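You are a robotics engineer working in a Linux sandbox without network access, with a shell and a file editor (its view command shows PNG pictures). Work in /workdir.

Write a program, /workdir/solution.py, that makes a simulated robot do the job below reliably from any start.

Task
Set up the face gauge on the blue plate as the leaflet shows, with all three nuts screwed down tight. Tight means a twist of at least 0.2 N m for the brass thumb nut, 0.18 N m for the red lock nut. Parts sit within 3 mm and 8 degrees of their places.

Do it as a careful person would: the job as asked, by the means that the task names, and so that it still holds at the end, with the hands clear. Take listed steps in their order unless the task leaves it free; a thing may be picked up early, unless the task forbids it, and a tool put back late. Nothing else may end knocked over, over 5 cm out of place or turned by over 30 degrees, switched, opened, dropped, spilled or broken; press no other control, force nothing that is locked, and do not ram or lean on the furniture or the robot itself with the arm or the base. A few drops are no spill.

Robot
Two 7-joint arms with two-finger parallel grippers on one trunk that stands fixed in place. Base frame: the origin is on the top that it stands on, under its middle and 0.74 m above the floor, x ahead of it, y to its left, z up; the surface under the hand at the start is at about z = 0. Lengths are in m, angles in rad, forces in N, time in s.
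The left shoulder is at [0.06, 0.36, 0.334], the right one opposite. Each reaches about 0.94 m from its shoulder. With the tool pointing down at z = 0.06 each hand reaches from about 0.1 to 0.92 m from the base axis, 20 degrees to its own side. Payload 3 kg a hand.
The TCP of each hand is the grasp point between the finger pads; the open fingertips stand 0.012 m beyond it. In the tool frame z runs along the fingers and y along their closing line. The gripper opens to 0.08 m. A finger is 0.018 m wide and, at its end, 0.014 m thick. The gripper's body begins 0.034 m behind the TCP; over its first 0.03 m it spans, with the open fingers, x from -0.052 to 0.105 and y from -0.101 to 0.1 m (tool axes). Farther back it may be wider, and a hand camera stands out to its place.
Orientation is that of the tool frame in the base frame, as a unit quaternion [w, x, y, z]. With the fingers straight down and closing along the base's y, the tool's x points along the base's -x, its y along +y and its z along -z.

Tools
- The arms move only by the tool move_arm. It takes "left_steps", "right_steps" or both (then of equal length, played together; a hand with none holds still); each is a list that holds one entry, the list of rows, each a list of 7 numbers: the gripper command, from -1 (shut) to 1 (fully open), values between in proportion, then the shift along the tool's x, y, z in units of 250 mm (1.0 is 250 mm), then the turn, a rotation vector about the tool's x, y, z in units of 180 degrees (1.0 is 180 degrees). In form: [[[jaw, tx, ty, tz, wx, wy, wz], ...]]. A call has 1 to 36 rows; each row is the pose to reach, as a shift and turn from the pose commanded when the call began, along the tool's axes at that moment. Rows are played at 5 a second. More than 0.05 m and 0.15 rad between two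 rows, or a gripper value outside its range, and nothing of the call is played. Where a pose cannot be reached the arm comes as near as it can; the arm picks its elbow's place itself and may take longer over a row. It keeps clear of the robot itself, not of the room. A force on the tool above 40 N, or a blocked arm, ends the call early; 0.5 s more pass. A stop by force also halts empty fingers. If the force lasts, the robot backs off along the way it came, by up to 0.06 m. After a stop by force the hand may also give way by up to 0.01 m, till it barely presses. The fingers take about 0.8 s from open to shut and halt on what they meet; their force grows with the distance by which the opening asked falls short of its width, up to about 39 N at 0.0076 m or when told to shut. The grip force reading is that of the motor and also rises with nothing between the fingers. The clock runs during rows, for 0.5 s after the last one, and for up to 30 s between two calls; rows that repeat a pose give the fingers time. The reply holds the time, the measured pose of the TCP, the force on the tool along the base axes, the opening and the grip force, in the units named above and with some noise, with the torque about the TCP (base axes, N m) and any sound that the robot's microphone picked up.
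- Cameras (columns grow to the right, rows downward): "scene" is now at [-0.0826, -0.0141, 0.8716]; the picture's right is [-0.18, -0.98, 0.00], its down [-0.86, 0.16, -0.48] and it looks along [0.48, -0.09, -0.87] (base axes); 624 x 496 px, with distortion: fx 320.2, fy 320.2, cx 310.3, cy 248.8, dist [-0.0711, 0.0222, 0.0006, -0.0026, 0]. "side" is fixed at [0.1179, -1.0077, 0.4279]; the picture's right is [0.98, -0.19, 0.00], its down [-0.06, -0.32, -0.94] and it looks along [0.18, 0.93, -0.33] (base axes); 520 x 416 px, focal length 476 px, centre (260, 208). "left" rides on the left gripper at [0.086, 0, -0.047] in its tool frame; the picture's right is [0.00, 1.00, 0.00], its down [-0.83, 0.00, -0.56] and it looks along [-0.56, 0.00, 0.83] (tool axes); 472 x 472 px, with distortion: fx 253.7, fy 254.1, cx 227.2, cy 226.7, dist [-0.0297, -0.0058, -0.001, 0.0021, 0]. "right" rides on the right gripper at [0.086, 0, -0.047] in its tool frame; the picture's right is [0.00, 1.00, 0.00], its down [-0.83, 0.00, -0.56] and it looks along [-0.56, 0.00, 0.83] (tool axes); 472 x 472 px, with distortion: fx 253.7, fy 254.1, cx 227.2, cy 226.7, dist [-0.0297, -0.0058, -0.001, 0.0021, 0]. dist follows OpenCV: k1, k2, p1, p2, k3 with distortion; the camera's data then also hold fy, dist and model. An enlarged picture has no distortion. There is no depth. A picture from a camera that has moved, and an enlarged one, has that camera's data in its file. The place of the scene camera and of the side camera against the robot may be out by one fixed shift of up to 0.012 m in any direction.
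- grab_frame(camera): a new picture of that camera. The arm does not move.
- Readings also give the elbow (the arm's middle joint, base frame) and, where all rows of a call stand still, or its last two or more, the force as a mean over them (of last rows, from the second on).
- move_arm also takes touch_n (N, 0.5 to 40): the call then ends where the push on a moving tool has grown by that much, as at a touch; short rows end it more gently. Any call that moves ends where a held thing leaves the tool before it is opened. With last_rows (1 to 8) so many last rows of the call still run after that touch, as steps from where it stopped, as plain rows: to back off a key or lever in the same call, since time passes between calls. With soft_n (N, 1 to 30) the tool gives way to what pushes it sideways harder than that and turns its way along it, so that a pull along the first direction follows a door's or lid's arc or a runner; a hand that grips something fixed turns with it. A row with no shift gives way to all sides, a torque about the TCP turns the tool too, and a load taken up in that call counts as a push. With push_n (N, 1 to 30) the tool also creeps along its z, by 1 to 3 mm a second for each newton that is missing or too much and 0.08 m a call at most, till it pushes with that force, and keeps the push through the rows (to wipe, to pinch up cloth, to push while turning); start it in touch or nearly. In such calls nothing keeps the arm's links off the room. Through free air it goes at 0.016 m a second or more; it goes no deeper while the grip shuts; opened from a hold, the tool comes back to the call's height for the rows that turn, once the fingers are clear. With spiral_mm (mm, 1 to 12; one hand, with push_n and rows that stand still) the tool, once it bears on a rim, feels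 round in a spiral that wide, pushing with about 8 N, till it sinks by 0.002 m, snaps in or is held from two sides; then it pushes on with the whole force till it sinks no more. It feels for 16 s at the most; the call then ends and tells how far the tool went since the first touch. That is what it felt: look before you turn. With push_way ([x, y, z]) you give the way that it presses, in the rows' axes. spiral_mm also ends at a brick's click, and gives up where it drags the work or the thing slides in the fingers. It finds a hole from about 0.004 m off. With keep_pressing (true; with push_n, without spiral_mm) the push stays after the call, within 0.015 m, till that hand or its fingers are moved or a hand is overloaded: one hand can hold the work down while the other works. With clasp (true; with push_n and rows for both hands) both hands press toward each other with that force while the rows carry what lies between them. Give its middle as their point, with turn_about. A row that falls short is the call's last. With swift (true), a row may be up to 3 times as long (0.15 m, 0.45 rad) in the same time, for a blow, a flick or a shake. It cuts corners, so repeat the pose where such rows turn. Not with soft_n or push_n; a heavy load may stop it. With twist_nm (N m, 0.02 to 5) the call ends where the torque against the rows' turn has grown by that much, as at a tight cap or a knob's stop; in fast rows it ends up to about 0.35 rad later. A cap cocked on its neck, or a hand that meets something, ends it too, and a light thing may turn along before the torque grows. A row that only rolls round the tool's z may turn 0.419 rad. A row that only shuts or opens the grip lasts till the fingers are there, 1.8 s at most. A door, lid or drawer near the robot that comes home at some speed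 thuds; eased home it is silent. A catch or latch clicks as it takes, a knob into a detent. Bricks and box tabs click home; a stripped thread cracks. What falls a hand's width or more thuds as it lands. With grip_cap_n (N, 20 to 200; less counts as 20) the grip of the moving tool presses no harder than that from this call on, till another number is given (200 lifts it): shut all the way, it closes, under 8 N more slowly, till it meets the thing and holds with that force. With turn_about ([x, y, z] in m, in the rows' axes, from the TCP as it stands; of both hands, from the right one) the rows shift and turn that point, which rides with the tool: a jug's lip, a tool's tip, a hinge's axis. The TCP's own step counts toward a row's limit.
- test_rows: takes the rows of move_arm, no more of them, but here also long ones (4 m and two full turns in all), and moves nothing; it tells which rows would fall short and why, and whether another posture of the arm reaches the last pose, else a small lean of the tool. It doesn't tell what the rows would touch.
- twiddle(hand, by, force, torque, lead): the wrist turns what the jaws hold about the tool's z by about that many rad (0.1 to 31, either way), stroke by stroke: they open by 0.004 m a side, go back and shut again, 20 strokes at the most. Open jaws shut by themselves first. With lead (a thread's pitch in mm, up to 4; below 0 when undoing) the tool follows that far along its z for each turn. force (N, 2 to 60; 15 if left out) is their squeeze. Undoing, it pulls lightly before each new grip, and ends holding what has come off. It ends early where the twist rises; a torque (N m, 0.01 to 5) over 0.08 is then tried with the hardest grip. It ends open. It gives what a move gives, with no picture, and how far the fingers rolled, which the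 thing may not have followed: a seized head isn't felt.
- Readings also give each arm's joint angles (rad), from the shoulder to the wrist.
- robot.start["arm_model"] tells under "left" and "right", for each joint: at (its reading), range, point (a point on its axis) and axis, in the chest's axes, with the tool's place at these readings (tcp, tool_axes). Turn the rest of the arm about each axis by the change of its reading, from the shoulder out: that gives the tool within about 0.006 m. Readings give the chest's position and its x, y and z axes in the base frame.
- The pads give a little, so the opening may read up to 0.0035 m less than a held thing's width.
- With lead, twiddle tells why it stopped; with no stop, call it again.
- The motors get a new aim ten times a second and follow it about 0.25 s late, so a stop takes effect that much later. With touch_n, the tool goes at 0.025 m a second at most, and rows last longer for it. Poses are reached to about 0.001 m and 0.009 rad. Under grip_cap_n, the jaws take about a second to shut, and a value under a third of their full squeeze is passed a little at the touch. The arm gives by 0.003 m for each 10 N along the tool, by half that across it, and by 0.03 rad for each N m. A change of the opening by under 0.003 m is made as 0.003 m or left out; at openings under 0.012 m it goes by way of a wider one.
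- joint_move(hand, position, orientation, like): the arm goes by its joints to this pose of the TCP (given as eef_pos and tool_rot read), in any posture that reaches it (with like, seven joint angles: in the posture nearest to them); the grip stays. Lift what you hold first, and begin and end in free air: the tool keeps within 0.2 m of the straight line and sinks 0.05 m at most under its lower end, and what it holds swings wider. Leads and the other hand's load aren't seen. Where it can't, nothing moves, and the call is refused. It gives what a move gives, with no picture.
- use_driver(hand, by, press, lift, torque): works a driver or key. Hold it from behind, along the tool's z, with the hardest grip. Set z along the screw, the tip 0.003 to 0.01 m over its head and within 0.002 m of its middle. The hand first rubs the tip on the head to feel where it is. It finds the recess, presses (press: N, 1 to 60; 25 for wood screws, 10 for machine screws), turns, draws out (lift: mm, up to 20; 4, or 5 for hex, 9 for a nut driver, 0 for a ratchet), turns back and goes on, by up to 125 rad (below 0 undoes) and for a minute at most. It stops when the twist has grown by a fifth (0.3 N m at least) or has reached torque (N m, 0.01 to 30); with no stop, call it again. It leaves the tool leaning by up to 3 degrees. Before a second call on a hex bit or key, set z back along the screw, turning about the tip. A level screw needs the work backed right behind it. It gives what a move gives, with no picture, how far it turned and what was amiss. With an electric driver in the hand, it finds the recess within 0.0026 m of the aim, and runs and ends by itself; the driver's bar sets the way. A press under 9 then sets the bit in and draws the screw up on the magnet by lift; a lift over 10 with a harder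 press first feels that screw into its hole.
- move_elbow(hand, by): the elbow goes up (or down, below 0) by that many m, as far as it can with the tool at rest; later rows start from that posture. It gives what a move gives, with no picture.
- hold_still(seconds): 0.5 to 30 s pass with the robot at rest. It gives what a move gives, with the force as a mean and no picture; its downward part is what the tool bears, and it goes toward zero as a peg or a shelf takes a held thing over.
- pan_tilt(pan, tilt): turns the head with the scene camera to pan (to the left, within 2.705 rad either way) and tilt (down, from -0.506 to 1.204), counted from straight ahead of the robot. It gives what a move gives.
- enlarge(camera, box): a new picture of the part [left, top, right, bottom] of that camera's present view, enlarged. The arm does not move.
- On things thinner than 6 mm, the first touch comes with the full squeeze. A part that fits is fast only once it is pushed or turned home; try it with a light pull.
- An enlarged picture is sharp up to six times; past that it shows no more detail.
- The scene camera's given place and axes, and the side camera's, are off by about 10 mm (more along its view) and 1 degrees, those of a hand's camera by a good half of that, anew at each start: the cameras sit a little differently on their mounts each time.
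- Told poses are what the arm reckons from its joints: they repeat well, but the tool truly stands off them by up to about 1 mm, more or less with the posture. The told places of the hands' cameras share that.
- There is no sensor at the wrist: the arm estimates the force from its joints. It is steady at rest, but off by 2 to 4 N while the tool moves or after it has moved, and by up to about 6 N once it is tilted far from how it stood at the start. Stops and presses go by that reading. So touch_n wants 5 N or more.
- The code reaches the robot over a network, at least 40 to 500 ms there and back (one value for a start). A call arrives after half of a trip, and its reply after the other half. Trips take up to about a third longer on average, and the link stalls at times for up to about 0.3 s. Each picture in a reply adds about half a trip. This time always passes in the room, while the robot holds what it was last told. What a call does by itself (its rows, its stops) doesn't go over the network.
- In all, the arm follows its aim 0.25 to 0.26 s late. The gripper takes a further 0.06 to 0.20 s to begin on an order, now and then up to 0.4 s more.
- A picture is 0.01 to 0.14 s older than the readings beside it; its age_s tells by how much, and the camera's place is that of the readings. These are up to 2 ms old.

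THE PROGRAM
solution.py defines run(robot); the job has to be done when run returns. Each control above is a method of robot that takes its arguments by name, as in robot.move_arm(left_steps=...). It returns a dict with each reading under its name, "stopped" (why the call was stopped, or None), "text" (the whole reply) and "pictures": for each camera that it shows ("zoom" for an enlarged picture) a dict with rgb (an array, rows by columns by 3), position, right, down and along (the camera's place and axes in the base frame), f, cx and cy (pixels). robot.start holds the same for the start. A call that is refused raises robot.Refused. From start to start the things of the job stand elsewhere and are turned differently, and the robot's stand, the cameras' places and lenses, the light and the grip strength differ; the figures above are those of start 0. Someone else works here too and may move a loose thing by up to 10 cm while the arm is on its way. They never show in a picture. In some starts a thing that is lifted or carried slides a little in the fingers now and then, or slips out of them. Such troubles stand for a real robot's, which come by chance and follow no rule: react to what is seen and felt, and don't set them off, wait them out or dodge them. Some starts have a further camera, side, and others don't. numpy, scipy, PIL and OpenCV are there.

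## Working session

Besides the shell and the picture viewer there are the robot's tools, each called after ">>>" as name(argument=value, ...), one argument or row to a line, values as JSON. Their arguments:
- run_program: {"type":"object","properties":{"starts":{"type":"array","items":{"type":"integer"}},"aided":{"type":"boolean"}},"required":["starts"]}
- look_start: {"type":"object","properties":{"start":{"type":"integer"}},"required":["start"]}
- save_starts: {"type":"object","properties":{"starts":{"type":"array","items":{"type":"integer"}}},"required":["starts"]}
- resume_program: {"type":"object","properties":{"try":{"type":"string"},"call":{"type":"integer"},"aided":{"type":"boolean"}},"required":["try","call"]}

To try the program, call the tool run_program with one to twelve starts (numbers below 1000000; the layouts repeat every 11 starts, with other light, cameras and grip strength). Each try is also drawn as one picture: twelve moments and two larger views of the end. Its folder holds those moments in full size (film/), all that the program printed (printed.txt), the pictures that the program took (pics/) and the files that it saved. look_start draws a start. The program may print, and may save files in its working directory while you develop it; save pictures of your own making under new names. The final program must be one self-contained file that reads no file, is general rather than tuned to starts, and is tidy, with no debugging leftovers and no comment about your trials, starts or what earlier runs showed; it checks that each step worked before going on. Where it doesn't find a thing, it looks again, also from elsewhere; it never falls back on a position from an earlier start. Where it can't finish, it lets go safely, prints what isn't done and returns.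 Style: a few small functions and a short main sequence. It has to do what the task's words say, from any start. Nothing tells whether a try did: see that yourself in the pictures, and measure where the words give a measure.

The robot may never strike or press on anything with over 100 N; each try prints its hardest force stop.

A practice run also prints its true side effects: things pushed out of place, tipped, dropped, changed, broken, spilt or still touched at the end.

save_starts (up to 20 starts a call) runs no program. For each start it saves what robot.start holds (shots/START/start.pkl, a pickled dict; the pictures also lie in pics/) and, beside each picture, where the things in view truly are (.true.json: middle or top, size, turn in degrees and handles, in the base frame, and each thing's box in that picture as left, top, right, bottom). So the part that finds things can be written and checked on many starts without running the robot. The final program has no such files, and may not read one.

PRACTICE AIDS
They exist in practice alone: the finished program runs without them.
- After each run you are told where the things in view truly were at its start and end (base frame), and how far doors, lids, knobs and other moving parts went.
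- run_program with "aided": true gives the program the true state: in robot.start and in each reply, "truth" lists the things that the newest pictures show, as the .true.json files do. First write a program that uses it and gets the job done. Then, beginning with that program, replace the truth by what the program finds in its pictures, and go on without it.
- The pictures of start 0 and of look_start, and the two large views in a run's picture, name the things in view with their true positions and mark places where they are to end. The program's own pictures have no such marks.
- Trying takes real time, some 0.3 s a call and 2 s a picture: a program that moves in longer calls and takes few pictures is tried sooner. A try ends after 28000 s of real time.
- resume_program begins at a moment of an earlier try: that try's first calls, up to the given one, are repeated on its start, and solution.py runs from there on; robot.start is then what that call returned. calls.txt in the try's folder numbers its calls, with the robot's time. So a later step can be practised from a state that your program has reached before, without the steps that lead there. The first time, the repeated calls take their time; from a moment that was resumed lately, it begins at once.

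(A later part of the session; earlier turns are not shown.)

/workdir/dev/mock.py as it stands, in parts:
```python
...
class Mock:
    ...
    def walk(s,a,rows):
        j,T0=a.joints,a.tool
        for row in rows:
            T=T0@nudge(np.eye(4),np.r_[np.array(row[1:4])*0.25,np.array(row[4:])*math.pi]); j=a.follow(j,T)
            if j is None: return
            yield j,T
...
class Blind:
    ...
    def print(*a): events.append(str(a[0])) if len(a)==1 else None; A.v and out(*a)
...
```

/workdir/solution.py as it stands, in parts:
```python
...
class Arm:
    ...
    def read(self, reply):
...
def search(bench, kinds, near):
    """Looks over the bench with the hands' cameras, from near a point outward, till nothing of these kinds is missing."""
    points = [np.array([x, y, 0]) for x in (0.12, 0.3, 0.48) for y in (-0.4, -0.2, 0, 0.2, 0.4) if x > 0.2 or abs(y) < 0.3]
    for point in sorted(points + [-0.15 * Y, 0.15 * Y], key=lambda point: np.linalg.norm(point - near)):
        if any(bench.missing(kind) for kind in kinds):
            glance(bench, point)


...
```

```bash
cd /workdir && cat src/00_head.py src/05_debug.py src/70_handling.py; cat build.py; cat dev/harness.py dev/exp3.py
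```

```text
"""Builds the face gauge on the blue plate, part by part in the order of the leaflet.

Every thing has a small solid model. The models are matched to the edges in the pictures, which gives
the poses of the things and the true mounts of the cameras. Grips and arm postures are chosen against
a point cloud of what was seen, and each step is checked by eye and by touch before the next begins.
"""
import collections
import copy
import functools
import itertools
import math

import cv2
import numpy as np
from numpy.lib.stride_tricks import sliding_window_view
from scipy.optimize import least_squares
from scipy.sparse.csgraph import dijkstra
from scipy.spatial import ConvexHull, cKDTree
from scipy.spatial.transform import Rotation

MM = 0.001
DEG = math.pi / 180
X, Y, Z = np.eye(3)
RANDOM = np.random.default_rng(0)


class Trouble(Exception):
    """A step that did not work out."""


class Slid(Trouble):
    """A thing that the fingers now hold by another part of it."""


class Lost(Trouble):
    """A thing that is no longer where it was thought to be."""

    def __init__(self, thing, near, message):
        super().__init__(message)
        self.thing, self.near = thing, np.array(near)


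# ---------------------------------------------------------------- poses

def pose(position=(0, 0, 0), rotation=None):
    T = np.eye(4)
    T[:3, 3] = position
    if rotation is not None:
        T[:3, :3] = rotation
    return T


def shift(x=0.0, y=0.0, z=0.0):
    return pose((x, y, z))


def turn(vector):
    return pose(rotation=cv2.Rodrigues(np.asarray(vector, float))[0])


def rotvec(T):
    return Rotation.from_matrix(T[:3, :3]).as_rotvec()


def inverse(T):
    return pose(-T[:3, :3].T @ T[:3, 3], T[:3, :3].T)


def apply(T, points):
    return np.asarray(points) @ T[:3, :3].T + T[:3, 3]


def unit(v):
    return v / np.maximum(np.linalg.norm(v, axis=-1, keepdims=True), 1e-12)


def nudge(T, step):
    """T shifted by step[:3] and turned about its own origin by step[3:], both in the outer axes."""
    return pose(T[:3, 3] + step[:3], turn(step[3:])[:3, :3] @ T[:3, :3])


def change(A, B):
    """The step for which nudge(A, step) is B."""
    return np.r_[B[:3, 3] - A[:3, 3], rotvec(B @ inverse(A))]


def gap(A, B):
    """Distance and angle between two poses."""
    step = change(A, B)
    return np.linalg.norm(step[:3]), np.linalg.norm(step[3:])


def angle(a, b):
    return math.acos(np.clip(unit(a) @ unit(b), -1, 1))


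def swing(a, b):
    """The least turn that takes direction a to direction b."""
    axis = np.cross(a, b)
    if np.linalg.norm(axis) < 1e-9:
        axis = np.cross(a, X if abs(a[0]) < 0.9 else Y)
    return turn(unit(axis) * angle(a, b))


def heading(T):
    return math.atan2(T[1, 0], T[0, 0])


import pickle, time, os  # DEBUG
T0, RECORD, LAST = time.time(), [], {}  # DEBUG
def log(*a):  # DEBUG
    if "OFFLINE" in globals(): return print(*[np.round(x, 4).tolist() if isinstance(x, (np.ndarray, float, np.floating)) else x for x in a]) if OFFLINE else None  # DEBUG
    with open("log.txt", "a") as f: print(f"[{time.time() - T0:4.0f}|{time.process_time():3.0f}]", *[np.round(x, 4).tolist() if isinstance(x, (np.ndarray, float, np.floating)) else x for x in a], file=f)  # DEBUG
def record(view):  # DEBUG
    RECORD.append(1); view.number = len(RECORD)  # DEBUG
    if "OFFLINE" not in globals(): pickle.dump(dict(camera=view.camera, png=cv2.imencode(".png", view.rgb)[1], f=view.f, centre=view.centre, told=view.told, pose=view.pose, tool=getattr(view, "tool", None), width=LAST.get(view.camera + "_width"), joints=LAST.get(view.camera + "_joint angles"), truth=LAST.get("truth"), belief=[(t.kind.name, t.pose, t.seated, t.in_hand) for t in LAST["bench"].things] if "bench" in LAST else None), open(f"view_{view.number:03d}.pkl", "wb"))  # DEBUG
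def describe(grip):  # DEBUG
    return f"tcp {(grip.tool[:3, 3] / MM).round(1).tolist()} z {grip.tool[:3, 2].round(2).tolist()} x {grip.tool[:3, 0].round(1).tolist()} w {grip.width / MM:.0f} c {grip.cost:.1f}"  # DEBUG
def yaws(arm):  # DEBUG
    return [(x["name"][:3], x["yaw"]) for x in arm.robot.grab_frame(camera=arm.name).get("truth", []) if "nut" in x["name"] or "clamp" in x["name"] or "colu" in x["name"]] if "OFFLINE" not in globals() else None  # DEBUG
def brief(reply):  # DEBUG
    return [l for l in reply["text"].split("\n") if not l.startswith(("left_", "right_", "chest", "head", "t: ", "left joints", "right joints"))]  # DEBUG


# ---------------------------------------------------------------- close looks

def inspect(bench, arm, thing):
    """Sets right the poses of a loose thing and its neighbours from a close look; the thing is lost if it is not there."""
    view = arm.look(thing.corners(), border=0.025)
    for other in bench.loose():
        if other is not thing and view.inside(view.project(other.corners())).mean() > 0.3:
            score, T = Finder(view, bench.solids(other)).best(other.kind, other.pose)
            if score > 0.5 and gap(T, other.pose)[0] < 5 * MM:
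                other.pose = T
    finder = Finder(view, bench.solids(thing))
    options = finder.polished(thing.kind, thing.pose, 0) + finder.candidates(thing.kind, finder.view.project(thing.middle()).astype(int), 0.012)
    options += finder.polished(thing.kind, max(options, key=lambda option: option[0])[1], 0.01)
    score, T = max(options, key=lambda option: option[0])
    log("inspect", view.number, thing.kind.name, [round(float(s), 2) for s, _ in options], ((apply(T, thing.shape.middle) - thing.middle()) / MM).round(1), T[2, :3].round(2))  # DEBUG
    if score < 0.42:
        bench.ghosts.append(thing.middle())
        raise Lost(thing, thing.middle(), f"the {thing.kind.name} is not where it was seen")
    thing.pose, thing.examined = thing.kind.nearest(T, thing.pose), True


IN_FINGERS = np.array([2 * MM, 0.2 * MM, 2 * MM, 0.01, 0.1, 0.01])


def measure_load(arm, slid=0.0):
    """Finds how the held part really sits between the fingers; it may have slid a little, and by so much more."""
    thing, fall = arm.load, unit(0.2 * Z - arm.tool[2, :3] * [1, 0, 1])
    points = apply(arm.tool @ thing.in_hand, thing.shape.corners)
    view = arm.look([points, points - slid * Z], border=0.008).within(arm.tool)
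    view = view.reduced(9000 / view.scale(np.zeros(3)))
    options = []
    for down, aside, pitch in itertools.product(np.arange(0, 0.01 + slid, 3 * MM), (0, -3 * MM, 3 * MM), (0, -0.25, 0.25)):
        start = pose(down * fall + aside * np.cross(fall, Y)) @ turn(pitch * Y) @ thing.in_hand
        T = fit([view], thing.shape, start, IN_FINGERS, (14, 10, 7, 5, 4, 3, 2))
        too_wide = slid and box_distance(apply(T, thing.shape.cloud), hand_boxes(arm.span + 3 * MM)[:2]).min() < 0
        options.append((support([view], thing.shape, T) - too_wide, T))
        if options[0][0] > 0.55 and not slid:
            break
    score, T = max(options, key=lambda option: option[0])
    log("in hand", view.number, thing.kind.name, score, len(options), (change(thing.in_hand, T) / [MM, MM, MM, DEG, DEG, DEG]).round(2))  # DEBUG
    if score > 0.3:
        thing.in_hand = thing.kind.nearest(T, thing.in_hand)


NEARLY = np.array([MM, MM, 0.5 * MM, 0.002, 0.002, 0.004])
ON_POST = np.array([0.3 * MM, 0.3 * MM, 2 * MM, 0.008, 0.008, 0.02])
ON_COLUMN = np.array([MM, MM, 2 * MM, 0.03, 0.03, 0.03])
IN_SOCKET = np.array([0.1 * MM, 0.1 * MM, 0.1 * MM, 0.005, 0.005, 0.01])


def sight_column(bench, arm, plate, held):
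    """The column's pose; as it has play in its socket, a view from above makes it true at the threaded tip."""
    column = next(thing for thing in bench.things if thing.shape is COLUMN)
    view = arm.look(column.corners(), border=0.005)
    view, covers, start = view.reduced(7000 / view.scale(column.middle())), held + bench.solids(column), plate @ inverse(bench.plate) @ column.pose
    T = fit([view], COLUMN, start, IN_SOCKET, (10, 7, 5, 4, 3, 2, 2), covers)
    T = T if support([view], COLUMN, T, covers) > 0.35 else start
    tips = [fit([view], COLUMN_TIP, shift(x, y) @ T, NEARLY * [1, 1, 0.2, 0.1, 0.1, 0.1], (5, 4, 3, 2, 2), held)
            for x, y in itertools.product((0, -1.2 * MM, 1.2 * MM), repeat=2)]
    score, tip = max(((support([view], COLUMN_TIP, tip, held), tip) for tip in tips), key=lambda option: option[0])
    log("column", view.number, support([view], COLUMN, T, covers), (change(start, T) / [MM, MM, MM, DEG, DEG, DEG]).round(2), "tip", score, ((apply(tip, 0.08 * Z) - apply(start, 0.08 * Z)) / MM).round(2))  # DEBUG
    return tip if score > 0.5 and view.pose[2, 2] < -0.6 else T


def sight_seat(bench, arm, seat):
    """The seat's pose as this arm has it from where it is now."""
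    held = [(arm.load.shape, arm.tool @ arm.load.in_hand)] if arm.load else []
    view = arm.look([seat_pose(bench, seat)[:3, 3], apply(bench.plate, PLATE.middle * [1, 1, 0])], border=0.075)
    covers = held + [solid for solid in bench.solids() if solid[0] is not PLATE]
    plate = fit([view], PLATE, bench.plate, NEARLY, (7, 5, 4, 3, 2, 2), covers)
    log("plate", view.number, support([view], PLATE, plate, covers), (change(bench.plate, plate) / [MM, MM, MM, DEG, DEG, DEG]).round(2))  # DEBUG
    if support([view], PLATE, plate, covers) < 0.3 or gap(plate, bench.plate)[0] > 3 * MM:
        plate = bench.plate
    return seat.pose(plate, sight_column(bench, arm, plate, held) if seat.on_column else None)


def height_in_seat(bench, arm, thing, seat):
    """Looks for a thing in its seat or part of the way into it; sets its pose and gives its height, or None."""
    covers, start = bench.solids(thing), thing.kind.nearest(sight_seat(bench, arm, seat), thing.pose)
    view = arm.look([apply(shift(z=up) @ start, thing.shape.corners) for up in (0, seat.depth)], border=0.01)
    view, options = view.reduced(4500 / view.scale(start[:3, 3])), []
    for up in np.arange(0, seat.depth + MM, 3 * MM):
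        T = fit([view], thing.shape, shift(z=up) @ start, ON_COLUMN if seat.on_column else ON_POST, (10, 8, 6, 5, 4, 3, 2, 2), covers)
        if np.linalg.norm(change(start, T)[:2]) < 3.5 * MM:
            options.append((support([view], thing.shape, T, covers) - 0.05 * (T[2, 3] - start[2, 3] > 2 * MM), T))
    score, T = max(options, key=lambda option: option[0], default=(0, start))
    log("seated", view.number, score, (change(start, T) / [MM, MM, MM, DEG, DEG, DEG]).round(2), "t", arm.reply["t"])  # DEBUG
    if score < 0.38:
        return None
    thing.pose = T
    return T[2, 3] - start[2, 3]
import glob,sys
final='final' in sys.argv
extra=[a for a in sys.argv[1:] if a.endswith('.py')]
code=''.join(open(f).read() for f in sorted(glob.glob('/workdir/src/*.py'))+extra)
if final:
    code=''.join(l for l in code.splitlines(True) if '# DEBUG' not in l)
    import re; code=re.sub(r'\n{4,}','\n\n\n',code)
compile(code,'solution.py','exec'); open('/workdir/solution.py','w').write(code); print(len(code.splitlines()),'lines')


def count_calls(robot, first=0):
    class Counting:
        calls = first
        def __getattr__(self, name):
            value = getattr(robot, name)
            if name in ("start", "Refused"): return value
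            def call(**k):
                reply = value(**k)
                Counting.calls += 1
                LAST.update({k: v for k, v in reply.items() if k != 'pictures' and v is not None})
                return reply
            return call
    return Counting()

def save_state(bench, steps, tag):
    state = dict(plate=bench.plate, head=bench.head_mount, mounts=[a.mount for a in bench.arms], leaflet=bench.fixtures.get(LEAFLET), jaws=[a.jaws for a in bench.arms],
                 things=[(t.kind.name, t.pose, t.seated) for t in bench.things], seats=[[bench.things.index(s.thing) if s.thing in bench.things else None for s in step] for step in steps],
                 start={k: bench.robot.start[k] for k in ("arm_model", "chest position")}, calls=bench.robot.calls,
                 lens={a.name: {k: v for k, v in bench.robot.start["pictures"][a.name].items() if k in ("f", "cx", "cy")} for a in bench.arms})
    pickle.dump(state, open(f"state_{bench.robot.calls}.pkl", "wb")); log("STATE", tag, bench.robot.calls)

def resumed(robot):
    import base64
    s = pickle.loads(base64.b64decode(STATE))
    robot.start.update(s["start"]); robot.start["pictures"] = {k: {**v, "rgb": np.zeros((472, 472, 3), np.uint8)} for k, v in s["lens"].items()}
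    bench = Bench(count_calls(robot, s["calls"])); steps = leaflet_steps()
    del bench.fixtures[UNSEEN_PARTS], bench.fixtures[UNSEEN_LEAFLET]
    bench.plate, bench.head_mount = s["plate"], s["head"]; bench.fixtures[PLATE] = bench.fixtures[LABEL] = [s["plate"]]; bench.fixtures[LEAFLET] = s["leaflet"]
    for a, m, j in zip(bench.arms, s["mounts"], s["jaws"]): a.mount, a.jaws = m, j
    for name, T, seated in s["things"]:
        bench.things.append(Thing(KINDS[name], T)); bench.things[-1].seated = seated
    for step, ids in zip(steps, s["seats"]):
        for seat, i in zip(step, ids): seat.thing = None if i is None else bench.things[i]
    return bench, steps

def run(robot):
    import resource, traceback
    try:
        if "STATE" in globals():
            bench, steps = resumed(robot); LAST['bench'] = bench
        else:
            bench = Bench(count_calls(robot)); steps = leaflet_steps(); LAST['bench'] = bench
            get_bearings(bench); save_state(bench, steps, "bearings")
        for step in steps:
            for seat in step:
                if not seat.thing:
                    install(bench, seat); save_state(bench, steps, seat.kind.name)
        log("DONE")
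    except Exception:
        log("FAILED", traceback.format_exc())
    clear_away(bench)
    log("MEM", resource.getrusage(0).ru_maxrss // 1024)
```

```bash
cd /workdir && export OMP_NUM_THREADS=1 && python build.py final && cat > dev/lint.py <<'EOF'
import ast,re,builtins,collections
src=open('/workdir/solution.py').read(); tree=ast.parse(src)
names=collections.Counter(n.id for n in ast.walk(tree) if isinstance(n,ast.Name) and isinstance(n.ctx,ast.Load))
attrs=collections.Counter(n.attr for n in ast.walk(tree) if isinstance(n,ast.Attribute) and isinstance(n.ctx,ast.Load))
top=set()
for n in tree.body:
    if isinstance(n,(ast.FunctionDef,ast.ClassDef)): top.add(n.name)
    elif isinstance(n,ast.Assign): top|={m.id for t in n.targets for m in ast.walk(t) if isinstance(m,ast.Name)}
    elif isinstance(n,(ast.Import,ast.ImportFrom)): top|={(a.asname or a.name).split('.')[0] for a in n.names}
print('unused top',[t for t in top if not names[t]])
for c in tree.body:
    if isinstance(c,ast.ClassDef):
        for m in c.body:
            if isinstance(m,ast.FunctionDef) and not m.name.startswith('__') and not attrs[m.name]: print('unused method',c.name,m.name)
print('attrs never read',{n.attr for n in ast.walk(tree) if isinstance(n,ast.Attribute) and isinstance(n.ctx,ast.Store) and not attrs[n.attr]})
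def funcs():
    for n in tree.body:
        if isinstance(n,ast.FunctionDef): yield n
        elif isinstance(n,ast.ClassDef): yield from (m for m in n.body if isinstance(m,ast.FunctionDef))
for f in funcs():
    st={m.id for m in ast.walk(f) if isinstance(m,ast.Name) and isinstance(m.ctx,ast.Store)}|{a.arg for m in ast.walk(f) if isinstance(m,ast.arguments) for a in m.args+m.kwonlyargs+[x for x in (m.vararg,m.kwarg) if x]}|{m.name for m in ast.walk(f) if isinstance(m,(ast.FunctionDef,ast.ExceptHandler)) and m is not f and m.name}
    ld={m.id for m in ast.walk(f) if isinstance(m,ast.Name) and isinstance(m.ctx,ast.Load)}
    if st-ld-{'_','self'}: print('unused local',f.name,st-ld-{'_','self'})
    if ld-st-top-set(dir(builtins)): print('UNDEFINED',f.name,ld-st-top-set(dir(builtins)))
print('longest', sorted(((f.end_lineno-f.lineno+1,f.name) for f in funcs()),reverse=True)[:8])
print('widest', sorted((len(l) for l in src.splitlines()),reverse=True)[:8])
print([l for l in src.splitlines() if re.search(r'DEBUG|truth|pickle|open\(|log\(|TODO',l)])
EOF
python dev/lint.py; grep -n "#" solution.py | grep -v "# ----" | cut -c1-220
```

```text
2168 lines
unused top []
attrs never read {'force'}
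unused local find {'score'}
unused local jump {'refusal'}
unused local hand_over {'target'}
longest [(27, 'pick'), (26, 'hand_over'), (24, '__init__'), (23, 'get_bearings'), (23, 'bench_picture'), (22, 'solve_joints'), (22, 'install'), (21, 'shortest_chain')]
widest [147, 146, 144, 143, 142, 141, 140, 139]
['    red, green, blue = np.moveaxis(np.log(cv2.GaussianBlur(rgb.astype(np.float32), (0, 0), 1.0) + 8), -1, 0)']
210:# The plate's frame is on its top face at the centre hole, x toward the square socket.
222:# The parts stand in their frames as they do on the plate; z = 0 is the face that they rest on there.
243:# Things that only stand about; z = 0 is the table.
251:# The robot's mast and the foot of an arm, in the base frame and in the arm's own.
256:# The robot will not come closer than this to its own feet, or with one arm to the other.
257:# A thin wall keeps the arms from reaching round behind the mast.
543:        # In a coarse picture, the usual way of lying is given the benefit of the doubt.
718:# The right arm in modified Denavit-Hartenberg form (a, d, sign of the twist); the left is its mirror image.
723:# Balls that cover the links: link, centre in its frame, radius.
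733:# Balls that cover a hand, for keeping the two arms apart: centre in the tool frame, radius.
799:# Where an idle arm waits: out to its side, or up high when the other has work before its foot.
925:        # The camera's axes are told with more digits than the tool's, so the tool's turn is taken from them.
1131:# Where a kind may be pinched, in mm: a frame whose y is the closing line, the width there, the x and z ranges
1132:# of the faces that the pads meet, and the x and z values at which the pads may be set on them.
1284:# A search ends once no grip that is left could be better than the best so far by more than this.
1400:# Until the bench has been seen, all the room that its things could take is kept clear.
1412:        # Places where nothing was on a closer look, holds that failed, and a place where things were not as expected.
1414:        # What may be standing in a seat unseen; the arms keep off it while they search.
1662:        # As a last resort it is let go just over the table, however it hangs from the fingers.
```

```bash
cd /workdir && cat src/10_shapes.py src/20_models.py src/25_kinds.py src/30_vision.py
```

```text
# ---------------------------------------------------------------- solid models

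def block(x, y, z):
    """Corners of a box, from its three ranges in mm."""
    return np.array(list(itertools.product(x, y, z))) * MM


def circle(radius, z, at=(0, 0), sides=32):
    a = np.arange(sides) * 2 * math.pi / sides
    return np.c_[at[0] + radius * np.cos(a), at[1] + radius * np.sin(a), np.full(sides, z)] * MM


def square(half, z, at=(0, 0)):
    return np.array([(at[0] + i * half, at[1] + j * half, z) for i, j in ((1, 1), (-1, 1), (-1, -1), (1, -1))]) * MM


def lathe(*profile, at=(0, 0), sides=32):
    """Corners of a round solid, from (radius, z) pairs in mm."""
    return np.vstack([circle(radius, z, at, sides) for radius, z in profile])


def along(a, b, step):
    count = max(1, round(np.linalg.norm(b - a) / step))
    return a + np.outer((np.arange(count) + 0.5) / count, b - a)


class Shape:
    """A union of convex solids, with the rims of holes drawn on it as (corners, outward normal)."""

    def __init__(self, solids, rims=(), step=1.5 * MM, spacing=3 * MM):
        self.solids, self.corners = solids, np.vstack(solids)
        self.middle = (self.corners.min(0) + self.corners.max(0)) / 2
        self.boxes = np.array([(corners.min(0), corners.max(0)) for corners in solids])
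        self.radius = np.linalg.norm(self.corners - self.middle, axis=1).max()
        self.planes, edges, skin = [], [], []
        for corners in solids:
            hull = ConvexHull(corners)
            self.planes.append(np.unique(hull.equations.round(6), axis=0))
            edges += self._hull_edges(hull)
            skin += [self._face_points(corners[face], spacing / 2) for face in hull.simplices]
        for loop, normal in rims:
            edges += [(a, b, normal, normal, True) for a, b in zip(loop, np.roll(loop, 1, 0))]
        rows = [np.r_[p, unit(b - a), n1, n2, sharp] for a, b, n1, n2, sharp in edges for p in along(a, b, step)]
        self.points, self.tangents, self.side1, self.side2, sharp = np.split(np.array(rows), [3, 6, 9, 12], axis=1)
        self.sharp = sharp[:, 0] > 0
        self.cloud = np.vstack([thin_out(self.corners, spacing / 3), thin_out(np.vstack([self.points[self.sharp]] + skin), spacing)])

    @staticmethod
    def _hull_edges(hull):
        edges = []
        for i, j in np.ndindex(hull.neighbors.shape):
            other = hull.neighbors[i, j]
            n1, n2 = hull.equations[i, :3], hull.equations[other, :3]
            if other > i and n1 @ n2 < 0.9999:
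                a, b = hull.points[np.delete(hull.simplices[i], j)]
                edges.append((a, b, n1, n2, n1 @ n2 < 0.92))
        return edges

    @staticmethod
    def _face_points(triangle, spacing):
        count = int(np.linalg.norm(triangle - np.roll(triangle, 1, 0), axis=1).max() / spacing) + 1
        i, j = np.triu_indices(count + 1)
        return np.c_[i, j - i, count - j] / count @ triangle

    def distance(self, points):
        """About how far the points are from the shape; below zero inside it."""
        return np.min([(points @ planes[:, :3].T + planes[:, 3]).max(1) for planes in self.planes], 0)

    def blocks(self, points, eye):
        """Which of the points this shape hides from the eye (all in the shape's frame)."""
        hidden = np.zeros(len(points), bool)
        rays = unit(eye - points)
        for planes in self.planes:
            rate = rays @ planes[:, :3].T + 1e-12
            reach = -(points @ planes[:, :3].T + planes[:, 3] + 0.15 * MM) / rate
            enter = np.where(rate < 0, reach, 0).max(1, initial=0)
            hidden |= enter < np.where(rate > 0, reach, np.inf).min(1)
        return hidden

    def outline(self, eye):
        """Indices of the edge points that show from the eye."""
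        rays = eye - self.points
        faces1, faces2 = (rays * self.side1).sum(1) > 0, (rays * self.side2).sum(1) > 0
        index = np.flatnonzero((faces1 != faces2) | (faces1 & self.sharp))
        return index[~self.blocks(self.points[index], eye)]


def thin_out(points, spacing):
    """The highest of the points in each cell of a grid."""
    points = points[np.argsort(-points[:, 2], kind="stable")]
    cells = np.floor(points / spacing + 0.5).astype(np.int64) + 2 ** 19
    return points[np.unique(cells @ [2 ** 40, 2 ** 20, 1], return_index=True)[1]]


def clearance(shape, T, others):
    """About how near a shape at T comes to any of the (shape, pose) pairs; below zero if they overlap."""
    gaps = [other.distance(apply(inverse(place) @ T, shape.cloud)).min() for other, place in others
            if np.linalg.norm(apply(T, shape.middle) - apply(place, other.middle)) < shape.radius + other.radius + 0.03]
    return min(gaps, default=0.03)


# The plate's frame is on its top face at the centre hole, x toward the square socket.
BUTTON_HOLES = [(19.5 * math.cos(a), 19.5 * math.sin(a)) for a in (0, 120 * DEG, -120 * DEG)]
STUDS, PINS, SOCKET = [(0, 50), (0, -50)], [(0, 70), (0, -70)], (77, 0)
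PLATE_TOP = 22 * MM
PLATE = Shape([block((-44.85, 99.75), (-94.7, 94.7), (-21.8, 0))]
              + [lathe((4, 0), (4, 49.9), (2.7, 51.4), at=at, sides=16) for at in STUDS]
              + [lathe((2.95, 0), (2.95, 38.8), (1.9, 40), at=at, sides=16) for at in PINS]
              + [lathe((4.9, 0), (4.9, 4), at=at, sides=8) for at in itertools.product((-35.9, 90.8), (-85.7, 85.7))],
              [(circle(6.06, 0), Z), (square(6.12, 0, SOCKET), Z)] + [(circle(4.07, 0, at), Z) for at in BUTTON_HOLES],
              spacing=4 * MM)
LABEL = Shape([block((-45.3, -44.9), (-35.5, 35.5), (-19.5, -5))], step=3 * MM)

# The parts stand in their frames as they do on the plate; z = 0 is the face that they rest on there.
BUTTON = Shape([lathe((2.7, -12), (3.95, -10.75), (3.95, 0)), lathe((6.03, 0), (6.03, 11.2), (5.2, 12))], step=MM, spacing=2 * MM)
PILOT = Shape([lathe((3.9, -15.4), (5.9, -13.4), (5.9, 0)), lathe((12.23, 0), (12.23, 31.4), (9.8, 33.9))])
RING = Shape([lathe((25.3, 0), (26.05, 0.75), (26.05, 14.5), (25.3, 15.25), sides=48)],
             [(circle(13.5, 15.25), Z), (circle(13.5, 0), -Z)])
SLEEVE = Shape([lathe((8.5, 0), (9.03, 0.53), (9.03, 26.77), (8.5, 27.3))], [(circle(5.37, 27.3), Z), (circle(5.37, 0), -Z)], step=MM)
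CLAMP = Shape([np.vstack([block((-28.8, 14.3), (-10.85, 10.85), (0, 11)), block((30.9,), (-5.95, 5.95), (0, 4.35))])],
              [(circle(radius, z, at), side) for radius, at in ((4.44, (0, 0)), (3.41, (-20, 0)))
               for z, side in ((11, Z), (0, -Z))])
BRASS_NUT, RED_NUT = (Shape([lathe((collar, 0), (collar, 3.9)), lathe((knurl - 0.88, 3.9), (knurl, 4.78), (knurl, 14.12), (knurl - 0.88, 15))],
                            [(circle(bore, 15), Z), (circle(bore, 0), -Z)])
                      for collar, knurl, bore in ((9.13, 13.12, 4.3), (8.75, 12.62, 3.32)))
COLUMN = Shape([np.vstack([square(4.5, -17), square(5.95, -15.5), square(5.95, 0)]), block((-9.8, 9.8), (-9.8, 9.8), (0, 58.2)),
                np.vstack([square(5.95, 58.2), square(5.95, 69.9), square(4.4, 71.5)]),
                lathe((2.85, 71.5), (2.85, 83.4), (1.9, 84.4), sides=16)])
COLUMN_TIP = Shape(COLUMN.solids[-1:], step=0.5 * MM)
DIAL_HEAD = np.array([-57.4, 0, 40.85]) * MM
DIAL = Shape([block((-67, 13.9), (-11.7, 11.7), (0, 13.9)), lathe((20.7, -7.85), (20.7, 7.9))[:, [2, 0, 1]] + DIAL_HEAD,
              lathe((3.95, -14.1), (3.95, 20.2), at=(-57.4, 0), sides=16), lathe((1.85, -30.2), (1.85, -14.1), at=(-57.4, 0), sides=16)],
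             [(square(6.75, 0), -Z), (square(6.75, 13.9), Z), (circle(18.6, -7.85)[:, [2, 0, 1]] + DIAL_HEAD, -X)])

# Things that only stand about; z = 0 is the table.
RACK = Shape([block((-49.8, 49.8), (-84.8, 84.8), (0, 22))],
             [(circle(4.07, 22, (-24.9, y)), Z) for y in (-20, 20, 59.7)] + [(circle(6.06, 22, (25, 44.9)), Z)], step=3 * MM)
STAND = Shape([block((-49.7, 49.7), (-34.6, 34.6), (0, 7.8)), block((-24.8, 36.8), (-7, 7), (7.8, 42.4)),
               block((21, 30), (-4.5, 4.5), (42.4, 50))], step=3 * MM)
LEAFLET = Shape([np.vstack([block((0, 193), (-210, 210), (0,)), block((0,), (-210, 210), (3,)), block((134, 140), (-210, 210), (265,))])],
                step=5 * MM, spacing=6 * MM)

# The robot's mast and the foot of an arm, in the base frame and in the arm's own.
MAST = Shape([lathe((50, 0), (50, 49)), lathe((48, 49), (35, 88)), block((-115, 74), (-26.5, 26.5), (87, 107)),
              np.vstack([circle(16, 107), circle(18, 720, (-120, 0))])], step=0.005, spacing=0.005)
FOOT = Shape([np.vstack([circle(75, 0), circle(62, 140), block((-155, -20), (-100, 100), (0, 15)),
                         block((-125, -60), (-60, 60), (15, 125))])], step=0.02, spacing=0.01)
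# The robot will not come closer than this to its own feet, or with one arm to the other.
# A thin wall keeps the arms from reaching round behind the mast.
GUARD = 28 * MM
GUARDED = {MAST: Shape([block((-450, -120), (-1, 1), (250, 650))], step=0.01, spacing=0.008),
           FOOT: Shape([lathe((74, 0), (74, 200))], step=0.02, spacing=0.008)}


def hand_boxes(opening):
    """The boxes (low and high corner, tool frame) that make up a hand; the first two are the pads."""
    half = opening / MM / 2
    fingers = [((-9, half, -7), (9, half + 14.5, 12)), ((-10, half + 7, -20), (10, half + 24, -7)),
               ((-10.5, half + 10, -34), (10.5, half + 27, -20))]
    pairs = [box for low, high in fingers
             for box in ((low, high), ((low[0], -high[1], low[2]), (high[0], -low[1], high[2])))]
    body = [((-21, -101, -55), (21, 101, -34)), ((-30, -103, -105), (30, 103, -55)),
            ((-48, -48, -150), (48, 48, -100)), ((-32, -100, -140), (32, 100, -100)),
            ((-52, -30, -80), (-25, 30, -40)), ((25, -6, -100), (80, 6, -58)),
            ((74, -13, -75), (95, 13, -38)), ((74, -13, -75), (106, 13, -48))]
    return np.array(pairs + body) * MM


class Kind:
    """A kind of thing: its model, its paint, how many turns about z leave it the same, and which of its
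    directions may point up: when it rests firmly, and when it is propped or poised."""

    def __init__(self, name, shape, paint, order, rests, others=()):
        self.name, self.shape, self.paint, self.order = name, shape, paint, order
        self.rests, self.ups = (list(unit(np.array(ups, float))) for ups in (rests, [*rests, *others]))

    def lying(self, up, yaw, level=0.0):
        """Its pose over the origin when it rests on that level with that side up."""
        return shift(z=level - (self.shape.corners @ up).min()) @ turn(yaw * Z) @ swing(up, Z)

    def nearest(self, T, like):
        """Of the poses that are the same as T for this kind, the one that is turned most like the other."""
        R = (inverse(T) @ like)[:2, :2]
        spin, step = math.atan2(R[1, 0] - R[0, 1], R[0, 0] + R[1, 1]), 2 * math.pi / self.order
        return T @ turn((spin if self.order == ROUND else round(spin / step) * step) * Z)

    def yaws(self, up):
        if self.order == ROUND and abs(up[2]) > 0.99:
            return [0.0]
        return np.linspace(0, 2 * math.pi, max(16, round(self.shape.radius * 900)), endpoint=False)


ROUND = 24
KINDS = {kind.name: kind for kind in (
    Kind("rack", RACK, "grey", 1, [Z]),
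    Kind("stand", STAND, "grey", 1, [Z]),
    Kind("dial", DIAL, "black", 1, [(0, 4.43, 1), (0, -4.43, 1), (-0.42, 0, 1)], [(-0.12, 0, 1), X, (-0.66, 0, -1)]),
    Kind("column", COLUMN, "silver", 4, [X], [Z]),
    Kind("ring", RING, "mirror", ROUND, [Z], [X]),
    Kind("clamp", CLAMP, "black", 1, [Z, -Z, Y, -Y]),
    Kind("pilot", PILOT, "black", ROUND, [Z, X, -Z], [(1.2, 0, 1)]),
    Kind("red nut", RED_NUT, "red", ROUND, [Z, -Z], [X]),
    Kind("brass nut", BRASS_NUT, "brass", ROUND, [Z, -Z], [X]),
    Kind("sleeve", SLEEVE, "silver", ROUND, [Z, X]),
    Kind("button", BUTTON, "silver", ROUND, [Z, X, -Z]))}
LOOKALIKES = [[KINDS[name] for name in names] for names in (
    ["rack"], ["stand"], ["dial"], ["column"], ["ring"], ["clamp", "pilot"], ["red nut"], ["brass nut"], ["sleeve", "button"])]
COUNTS = {"clamp": 2, "brass nut": 2, "sleeve": 2, "button": 3}
IN_RACK = shift(24.9 * MM, -14.7 * MM, 22 * MM)


# ---------------------------------------------------------------- pictures and edge matching

class View:
    """One undistorted picture with the pose of its camera."""

    def __init__(self, camera, picture, mount):
        self.camera, self.rgb = camera, np.asarray(picture["rgb"])
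        self.f, self.centre = picture["f"], np.array([picture["cx"], picture["cy"]])
        axes = Rotation.from_matrix(np.c_[picture["right"], picture["down"], picture["along"]]).as_matrix()
        self.told = pose(picture["position"], axes)
        self.pose = self.told @ mount
        self.size = np.array(self.rgb.shape[1::-1])
        self.covers, self.balls = [], []

    def slopes(self):
        """Gradients of the three colours over their local level: across the columns, then down the rows."""
        sharp, level = (cv2.GaussianBlur(self.rgb.astype(np.float32), (0, 0), blur) for blur in (0.9, 6))
        return [cv2.Sobel(sharp, -1, *order, scale=1 / 8) / (level + 25) for order in ((1, 0), (0, 1))]

    def reduced(self, factor):
        """The same picture with fewer pixels."""
        small = copy.copy(self)
        if factor < 0.9:
            vars(small).pop("slopes", None)
            small.rgb = cv2.resize(self.rgb, None, fx=factor, fy=factor, interpolation=cv2.INTER_AREA)
            small.f, small.centre = self.f * factor, (self.centre + 0.5) * factor - 0.5
            small.size = np.array(small.rgb.shape[1::-1])
        return small

    def within(self, frame):
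        """The same picture, with its poses given in that frame."""
        local = copy.copy(self)
        local.pose, local.covers = inverse(frame) @ self.pose, [(shape, inverse(frame) @ T) for shape, T in self.covers]
        return local

    def project(self, points):
        local = apply(inverse(self.pose), points)
        return self.centre + self.f * local[..., :2] / np.maximum(local[..., 2:], 1e-3)

    def rays(self, pixels):
        flat = (np.asarray(pixels, float) - self.centre) / self.f
        return unit(np.concatenate([flat, np.ones_like(flat[..., :1])], -1) @ self.pose[:3, :3].T)

    def on_level(self, pixels, z):
        rays = self.rays(pixels)
        return self.pose[:3, 3] + rays * (z - self.pose[2, 3]) / rays[..., 2:]

    def scale(self, point):
        """Pixels per metre at a point."""
        return self.f / max(1e-3, (point - self.pose[:3, 3]) @ self.pose[:3, 2])

    def inside(self, pixels, border=2):
        return ((pixels > border) & (pixels < self.size - 1 - border)).all(-1)

    def edges(self, shape, T, covers=()):
        """The model's edges that show: points in space, pixels and unit normals in the picture."""
        index = shape.outline(apply(inverse(T), self.pose[:3, 3]))
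        points = apply(T, shape.points[index])
        pixels = self.project(points)
        run = self.project(points + 0.1 * MM * shape.tangents[index] @ T[:3, :3].T) - pixels
        keep = self.inside(pixels) & (np.linalg.norm(run, axis=1) > 0.02 * MM * self.scale(T[:3, 3]))
        keep[keep] = unhidden(points[keep], self.pose[:3, 3], [*self.covers, *covers])
        return points[keep], pixels[keep], unit(run[keep] @ [[0, 1], [-1, 0]])

    def contrast(self, pixels, normals):
        """Strength of an edge with these normals at these pixels (rows: normals, columns: samples)."""
        u, v = np.moveaxis(pixels.astype(np.float32), -1, 0)
        gx, gy = (cv2.remap(slope, u, v, cv2.INTER_LINEAR) for slope in self.slopes)
        nx, ny = normals[:, None, None, 0], normals[:, None, None, 1]
        across, aside = np.linalg.norm(gx * nx + gy * ny, axis=-1), np.linalg.norm(gy * nx - gx * ny, axis=-1)
        return np.maximum(across - aside, 0)

    def match(self, shape, T, reach, covers=()):
        """For each model edge point, the picture's edge within reach pixels of it.

        Gives the points, the picture normals, the offsets along them and the weights."""
        points, pixels, normals = self.edges(shape, T, covers)
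        if len(points) < 4:
            return points[:0], normals[:0], np.zeros(0), np.zeros(0)
        steps = np.arange(-math.ceil(reach) - 1, math.ceil(reach) + 1.01, 0.5 if reach < 4 else 1.0)
        power = self.contrast(pixels[:, None] + steps[:, None] * normals[:, None], normals)
        before, here, after = power[:, :-2], power[:, 1:-1], power[:, 2:]
        merit = saturate(here) * ((here >= before) & (here > after)) * np.exp(-(steps[1:-1] / reach) ** 2)
        row, best = np.arange(len(points)), merit.argmax(1)
        bend = (before - 2 * here + after)[row, best]
        offset = steps[1 + best] + (steps[1] - steps[0]) * np.clip((after - before)[row, best] / (-2 * bend + 1e-9), -0.5, 0.5)
        return points, normals, offset, saturate(here[row, best]) * (merit[row, best] > 0)

    def sensitivity(self, points, normals, origin):
        """Pixels moved along the normals for a nudge of the points about origin."""
        local = apply(inverse(self.pose), points)
        depth = local[:, 2:]
        push = np.c_[normals, -(normals * local[:, :2]).sum(1, keepdims=True) / depth] * self.f / depth
        push = push @ self.pose[:3, :3].T
        return np.c_[push, np.cross(points - origin, push)]


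def unhidden(points, eye, covers):
    """Which points none of the (shape, pose) pairs hides from the eye."""
    clear, rays = np.ones(len(points), bool), unit(points - eye)
    for shape, T in covers:
        near = np.flatnonzero(np.linalg.norm(np.cross(apply(T, shape.middle) - eye, rays), axis=1) < shape.radius)
        if len(near):
            back = inverse(T)
            clear[near] &= ~shape.blocks(apply(back, points[near]), apply(back, eye))
    return clear


def saturate(power):
    return power ** 2 / (power ** 2 + 0.025 ** 2)


FREE = np.array([0.02, 0.02, 0.02, 0.3, 0.3, 0.3])


def fit(views, shape, T, slack=FREE, reaches=(10, 7, 5, 4, 3, 2, 2), covers=()):
    """The pose near T at which the model's edges lie on those of the pictures.

    slack tells how far each of the six parts of a nudge may be expected to go."""
    start = T
    for reach in reaches:
        stiffness = np.diag(1 / np.square(slack))
        normal, pull = stiffness.copy(), stiffness @ change(T, start)
        for view in views:
            points, normals, offsets, weights = view.match(shape, T, reach, covers)
            rows = view.sensitivity(points, normals, T[:3, 3])
            weights = weights / (1 + (offsets / (0.5 * reach)) ** 2) / (2 * reach)
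            normal += rows.T @ (rows * weights[:, None])
            pull += rows.T @ (offsets * weights)
        T = nudge(T, np.linalg.solve(normal, pull))
    return T


def support(views, shape, T, covers=(), reach=2.0):
    """The share of the model's edges that the pictures bear out."""
    found = [weights * np.exp(-(offsets / reach) ** 2)
             for _, _, offsets, weights in (view.match(shape, T, reach, covers) for view in views)]
    found = np.concatenate(found)
    return found.sum() / (len(found) + 5)


UPRIGHT = np.array([0.02, 0.02, 0.0003, 0.002, 0.002, 0.3])
PLATE_MARKS = np.array([(x, y, 0) for x in (-0.04, 0.09) for y in (-0.08, 0.08)])


def sight_plate(view, guess):
    """The plate's pose as one picture has it, from a guess that may be out by centimetres."""
    tries = []
    for dx, dy in itertools.product((0, -0.008, 0.008), repeat=2):
        T = fit([view], PLATE, shift(dx, dy) @ guess, UPRIGHT + 0.005, (14, 12, 10, 7, 5))
        T = fit([view], PLATE, T, reaches=(5, 4, 3, 2, 2))
        tries.append((support([view], PLATE, T), T))
        if tries[-1][0] > 0.55:
            break
    return max(tries, key=lambda entry: entry[0])


def solve_mounts(sightings, plate):
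    """The plate's pose and the cameras' mounts that best agree with (view, plate pose seen) pairs."""
    cameras = sorted({view.camera for view, _ in sightings})
    seen = [apply(inverse(view.pose) @ T, PLATE_MARKS) for view, T in sightings]

    def unpack(x):
        return nudge(plate, x[:6]), {name: nudge(np.eye(4), step) for name, step in zip(cameras, x[6:].reshape(-1, 6))}

    def errors(x):
        T, mounts = unpack(x)
        misses = [apply(view.told @ mounts[view.camera], marks) - apply(T, PLATE_MARKS)
                  for (view, _), marks in zip(sightings, seen)]
        priors = x[6:].reshape(-1, 6) / [0.005, 0.005, 0.005, 0.01, 0.01, 0.01]
        return np.r_[np.ravel(misses) / (0.5 * MM), priors.ravel(), (T[2, 3] - PLATE_TOP) / (0.3 * MM), T[:2, 2] / 0.001]

    result = least_squares(errors, np.zeros(6 + 6 * len(cameras)), x_scale=0.01, loss="soft_l1")
    log("mounts", (result.x[6:].reshape(-1, 6) / [MM, MM, MM, DEG, DEG, DEG]).round(2), "rms", result.fun[:12 * len(seen)].std() * 0.5)  # DEBUG
    return unpack(result.x)
```

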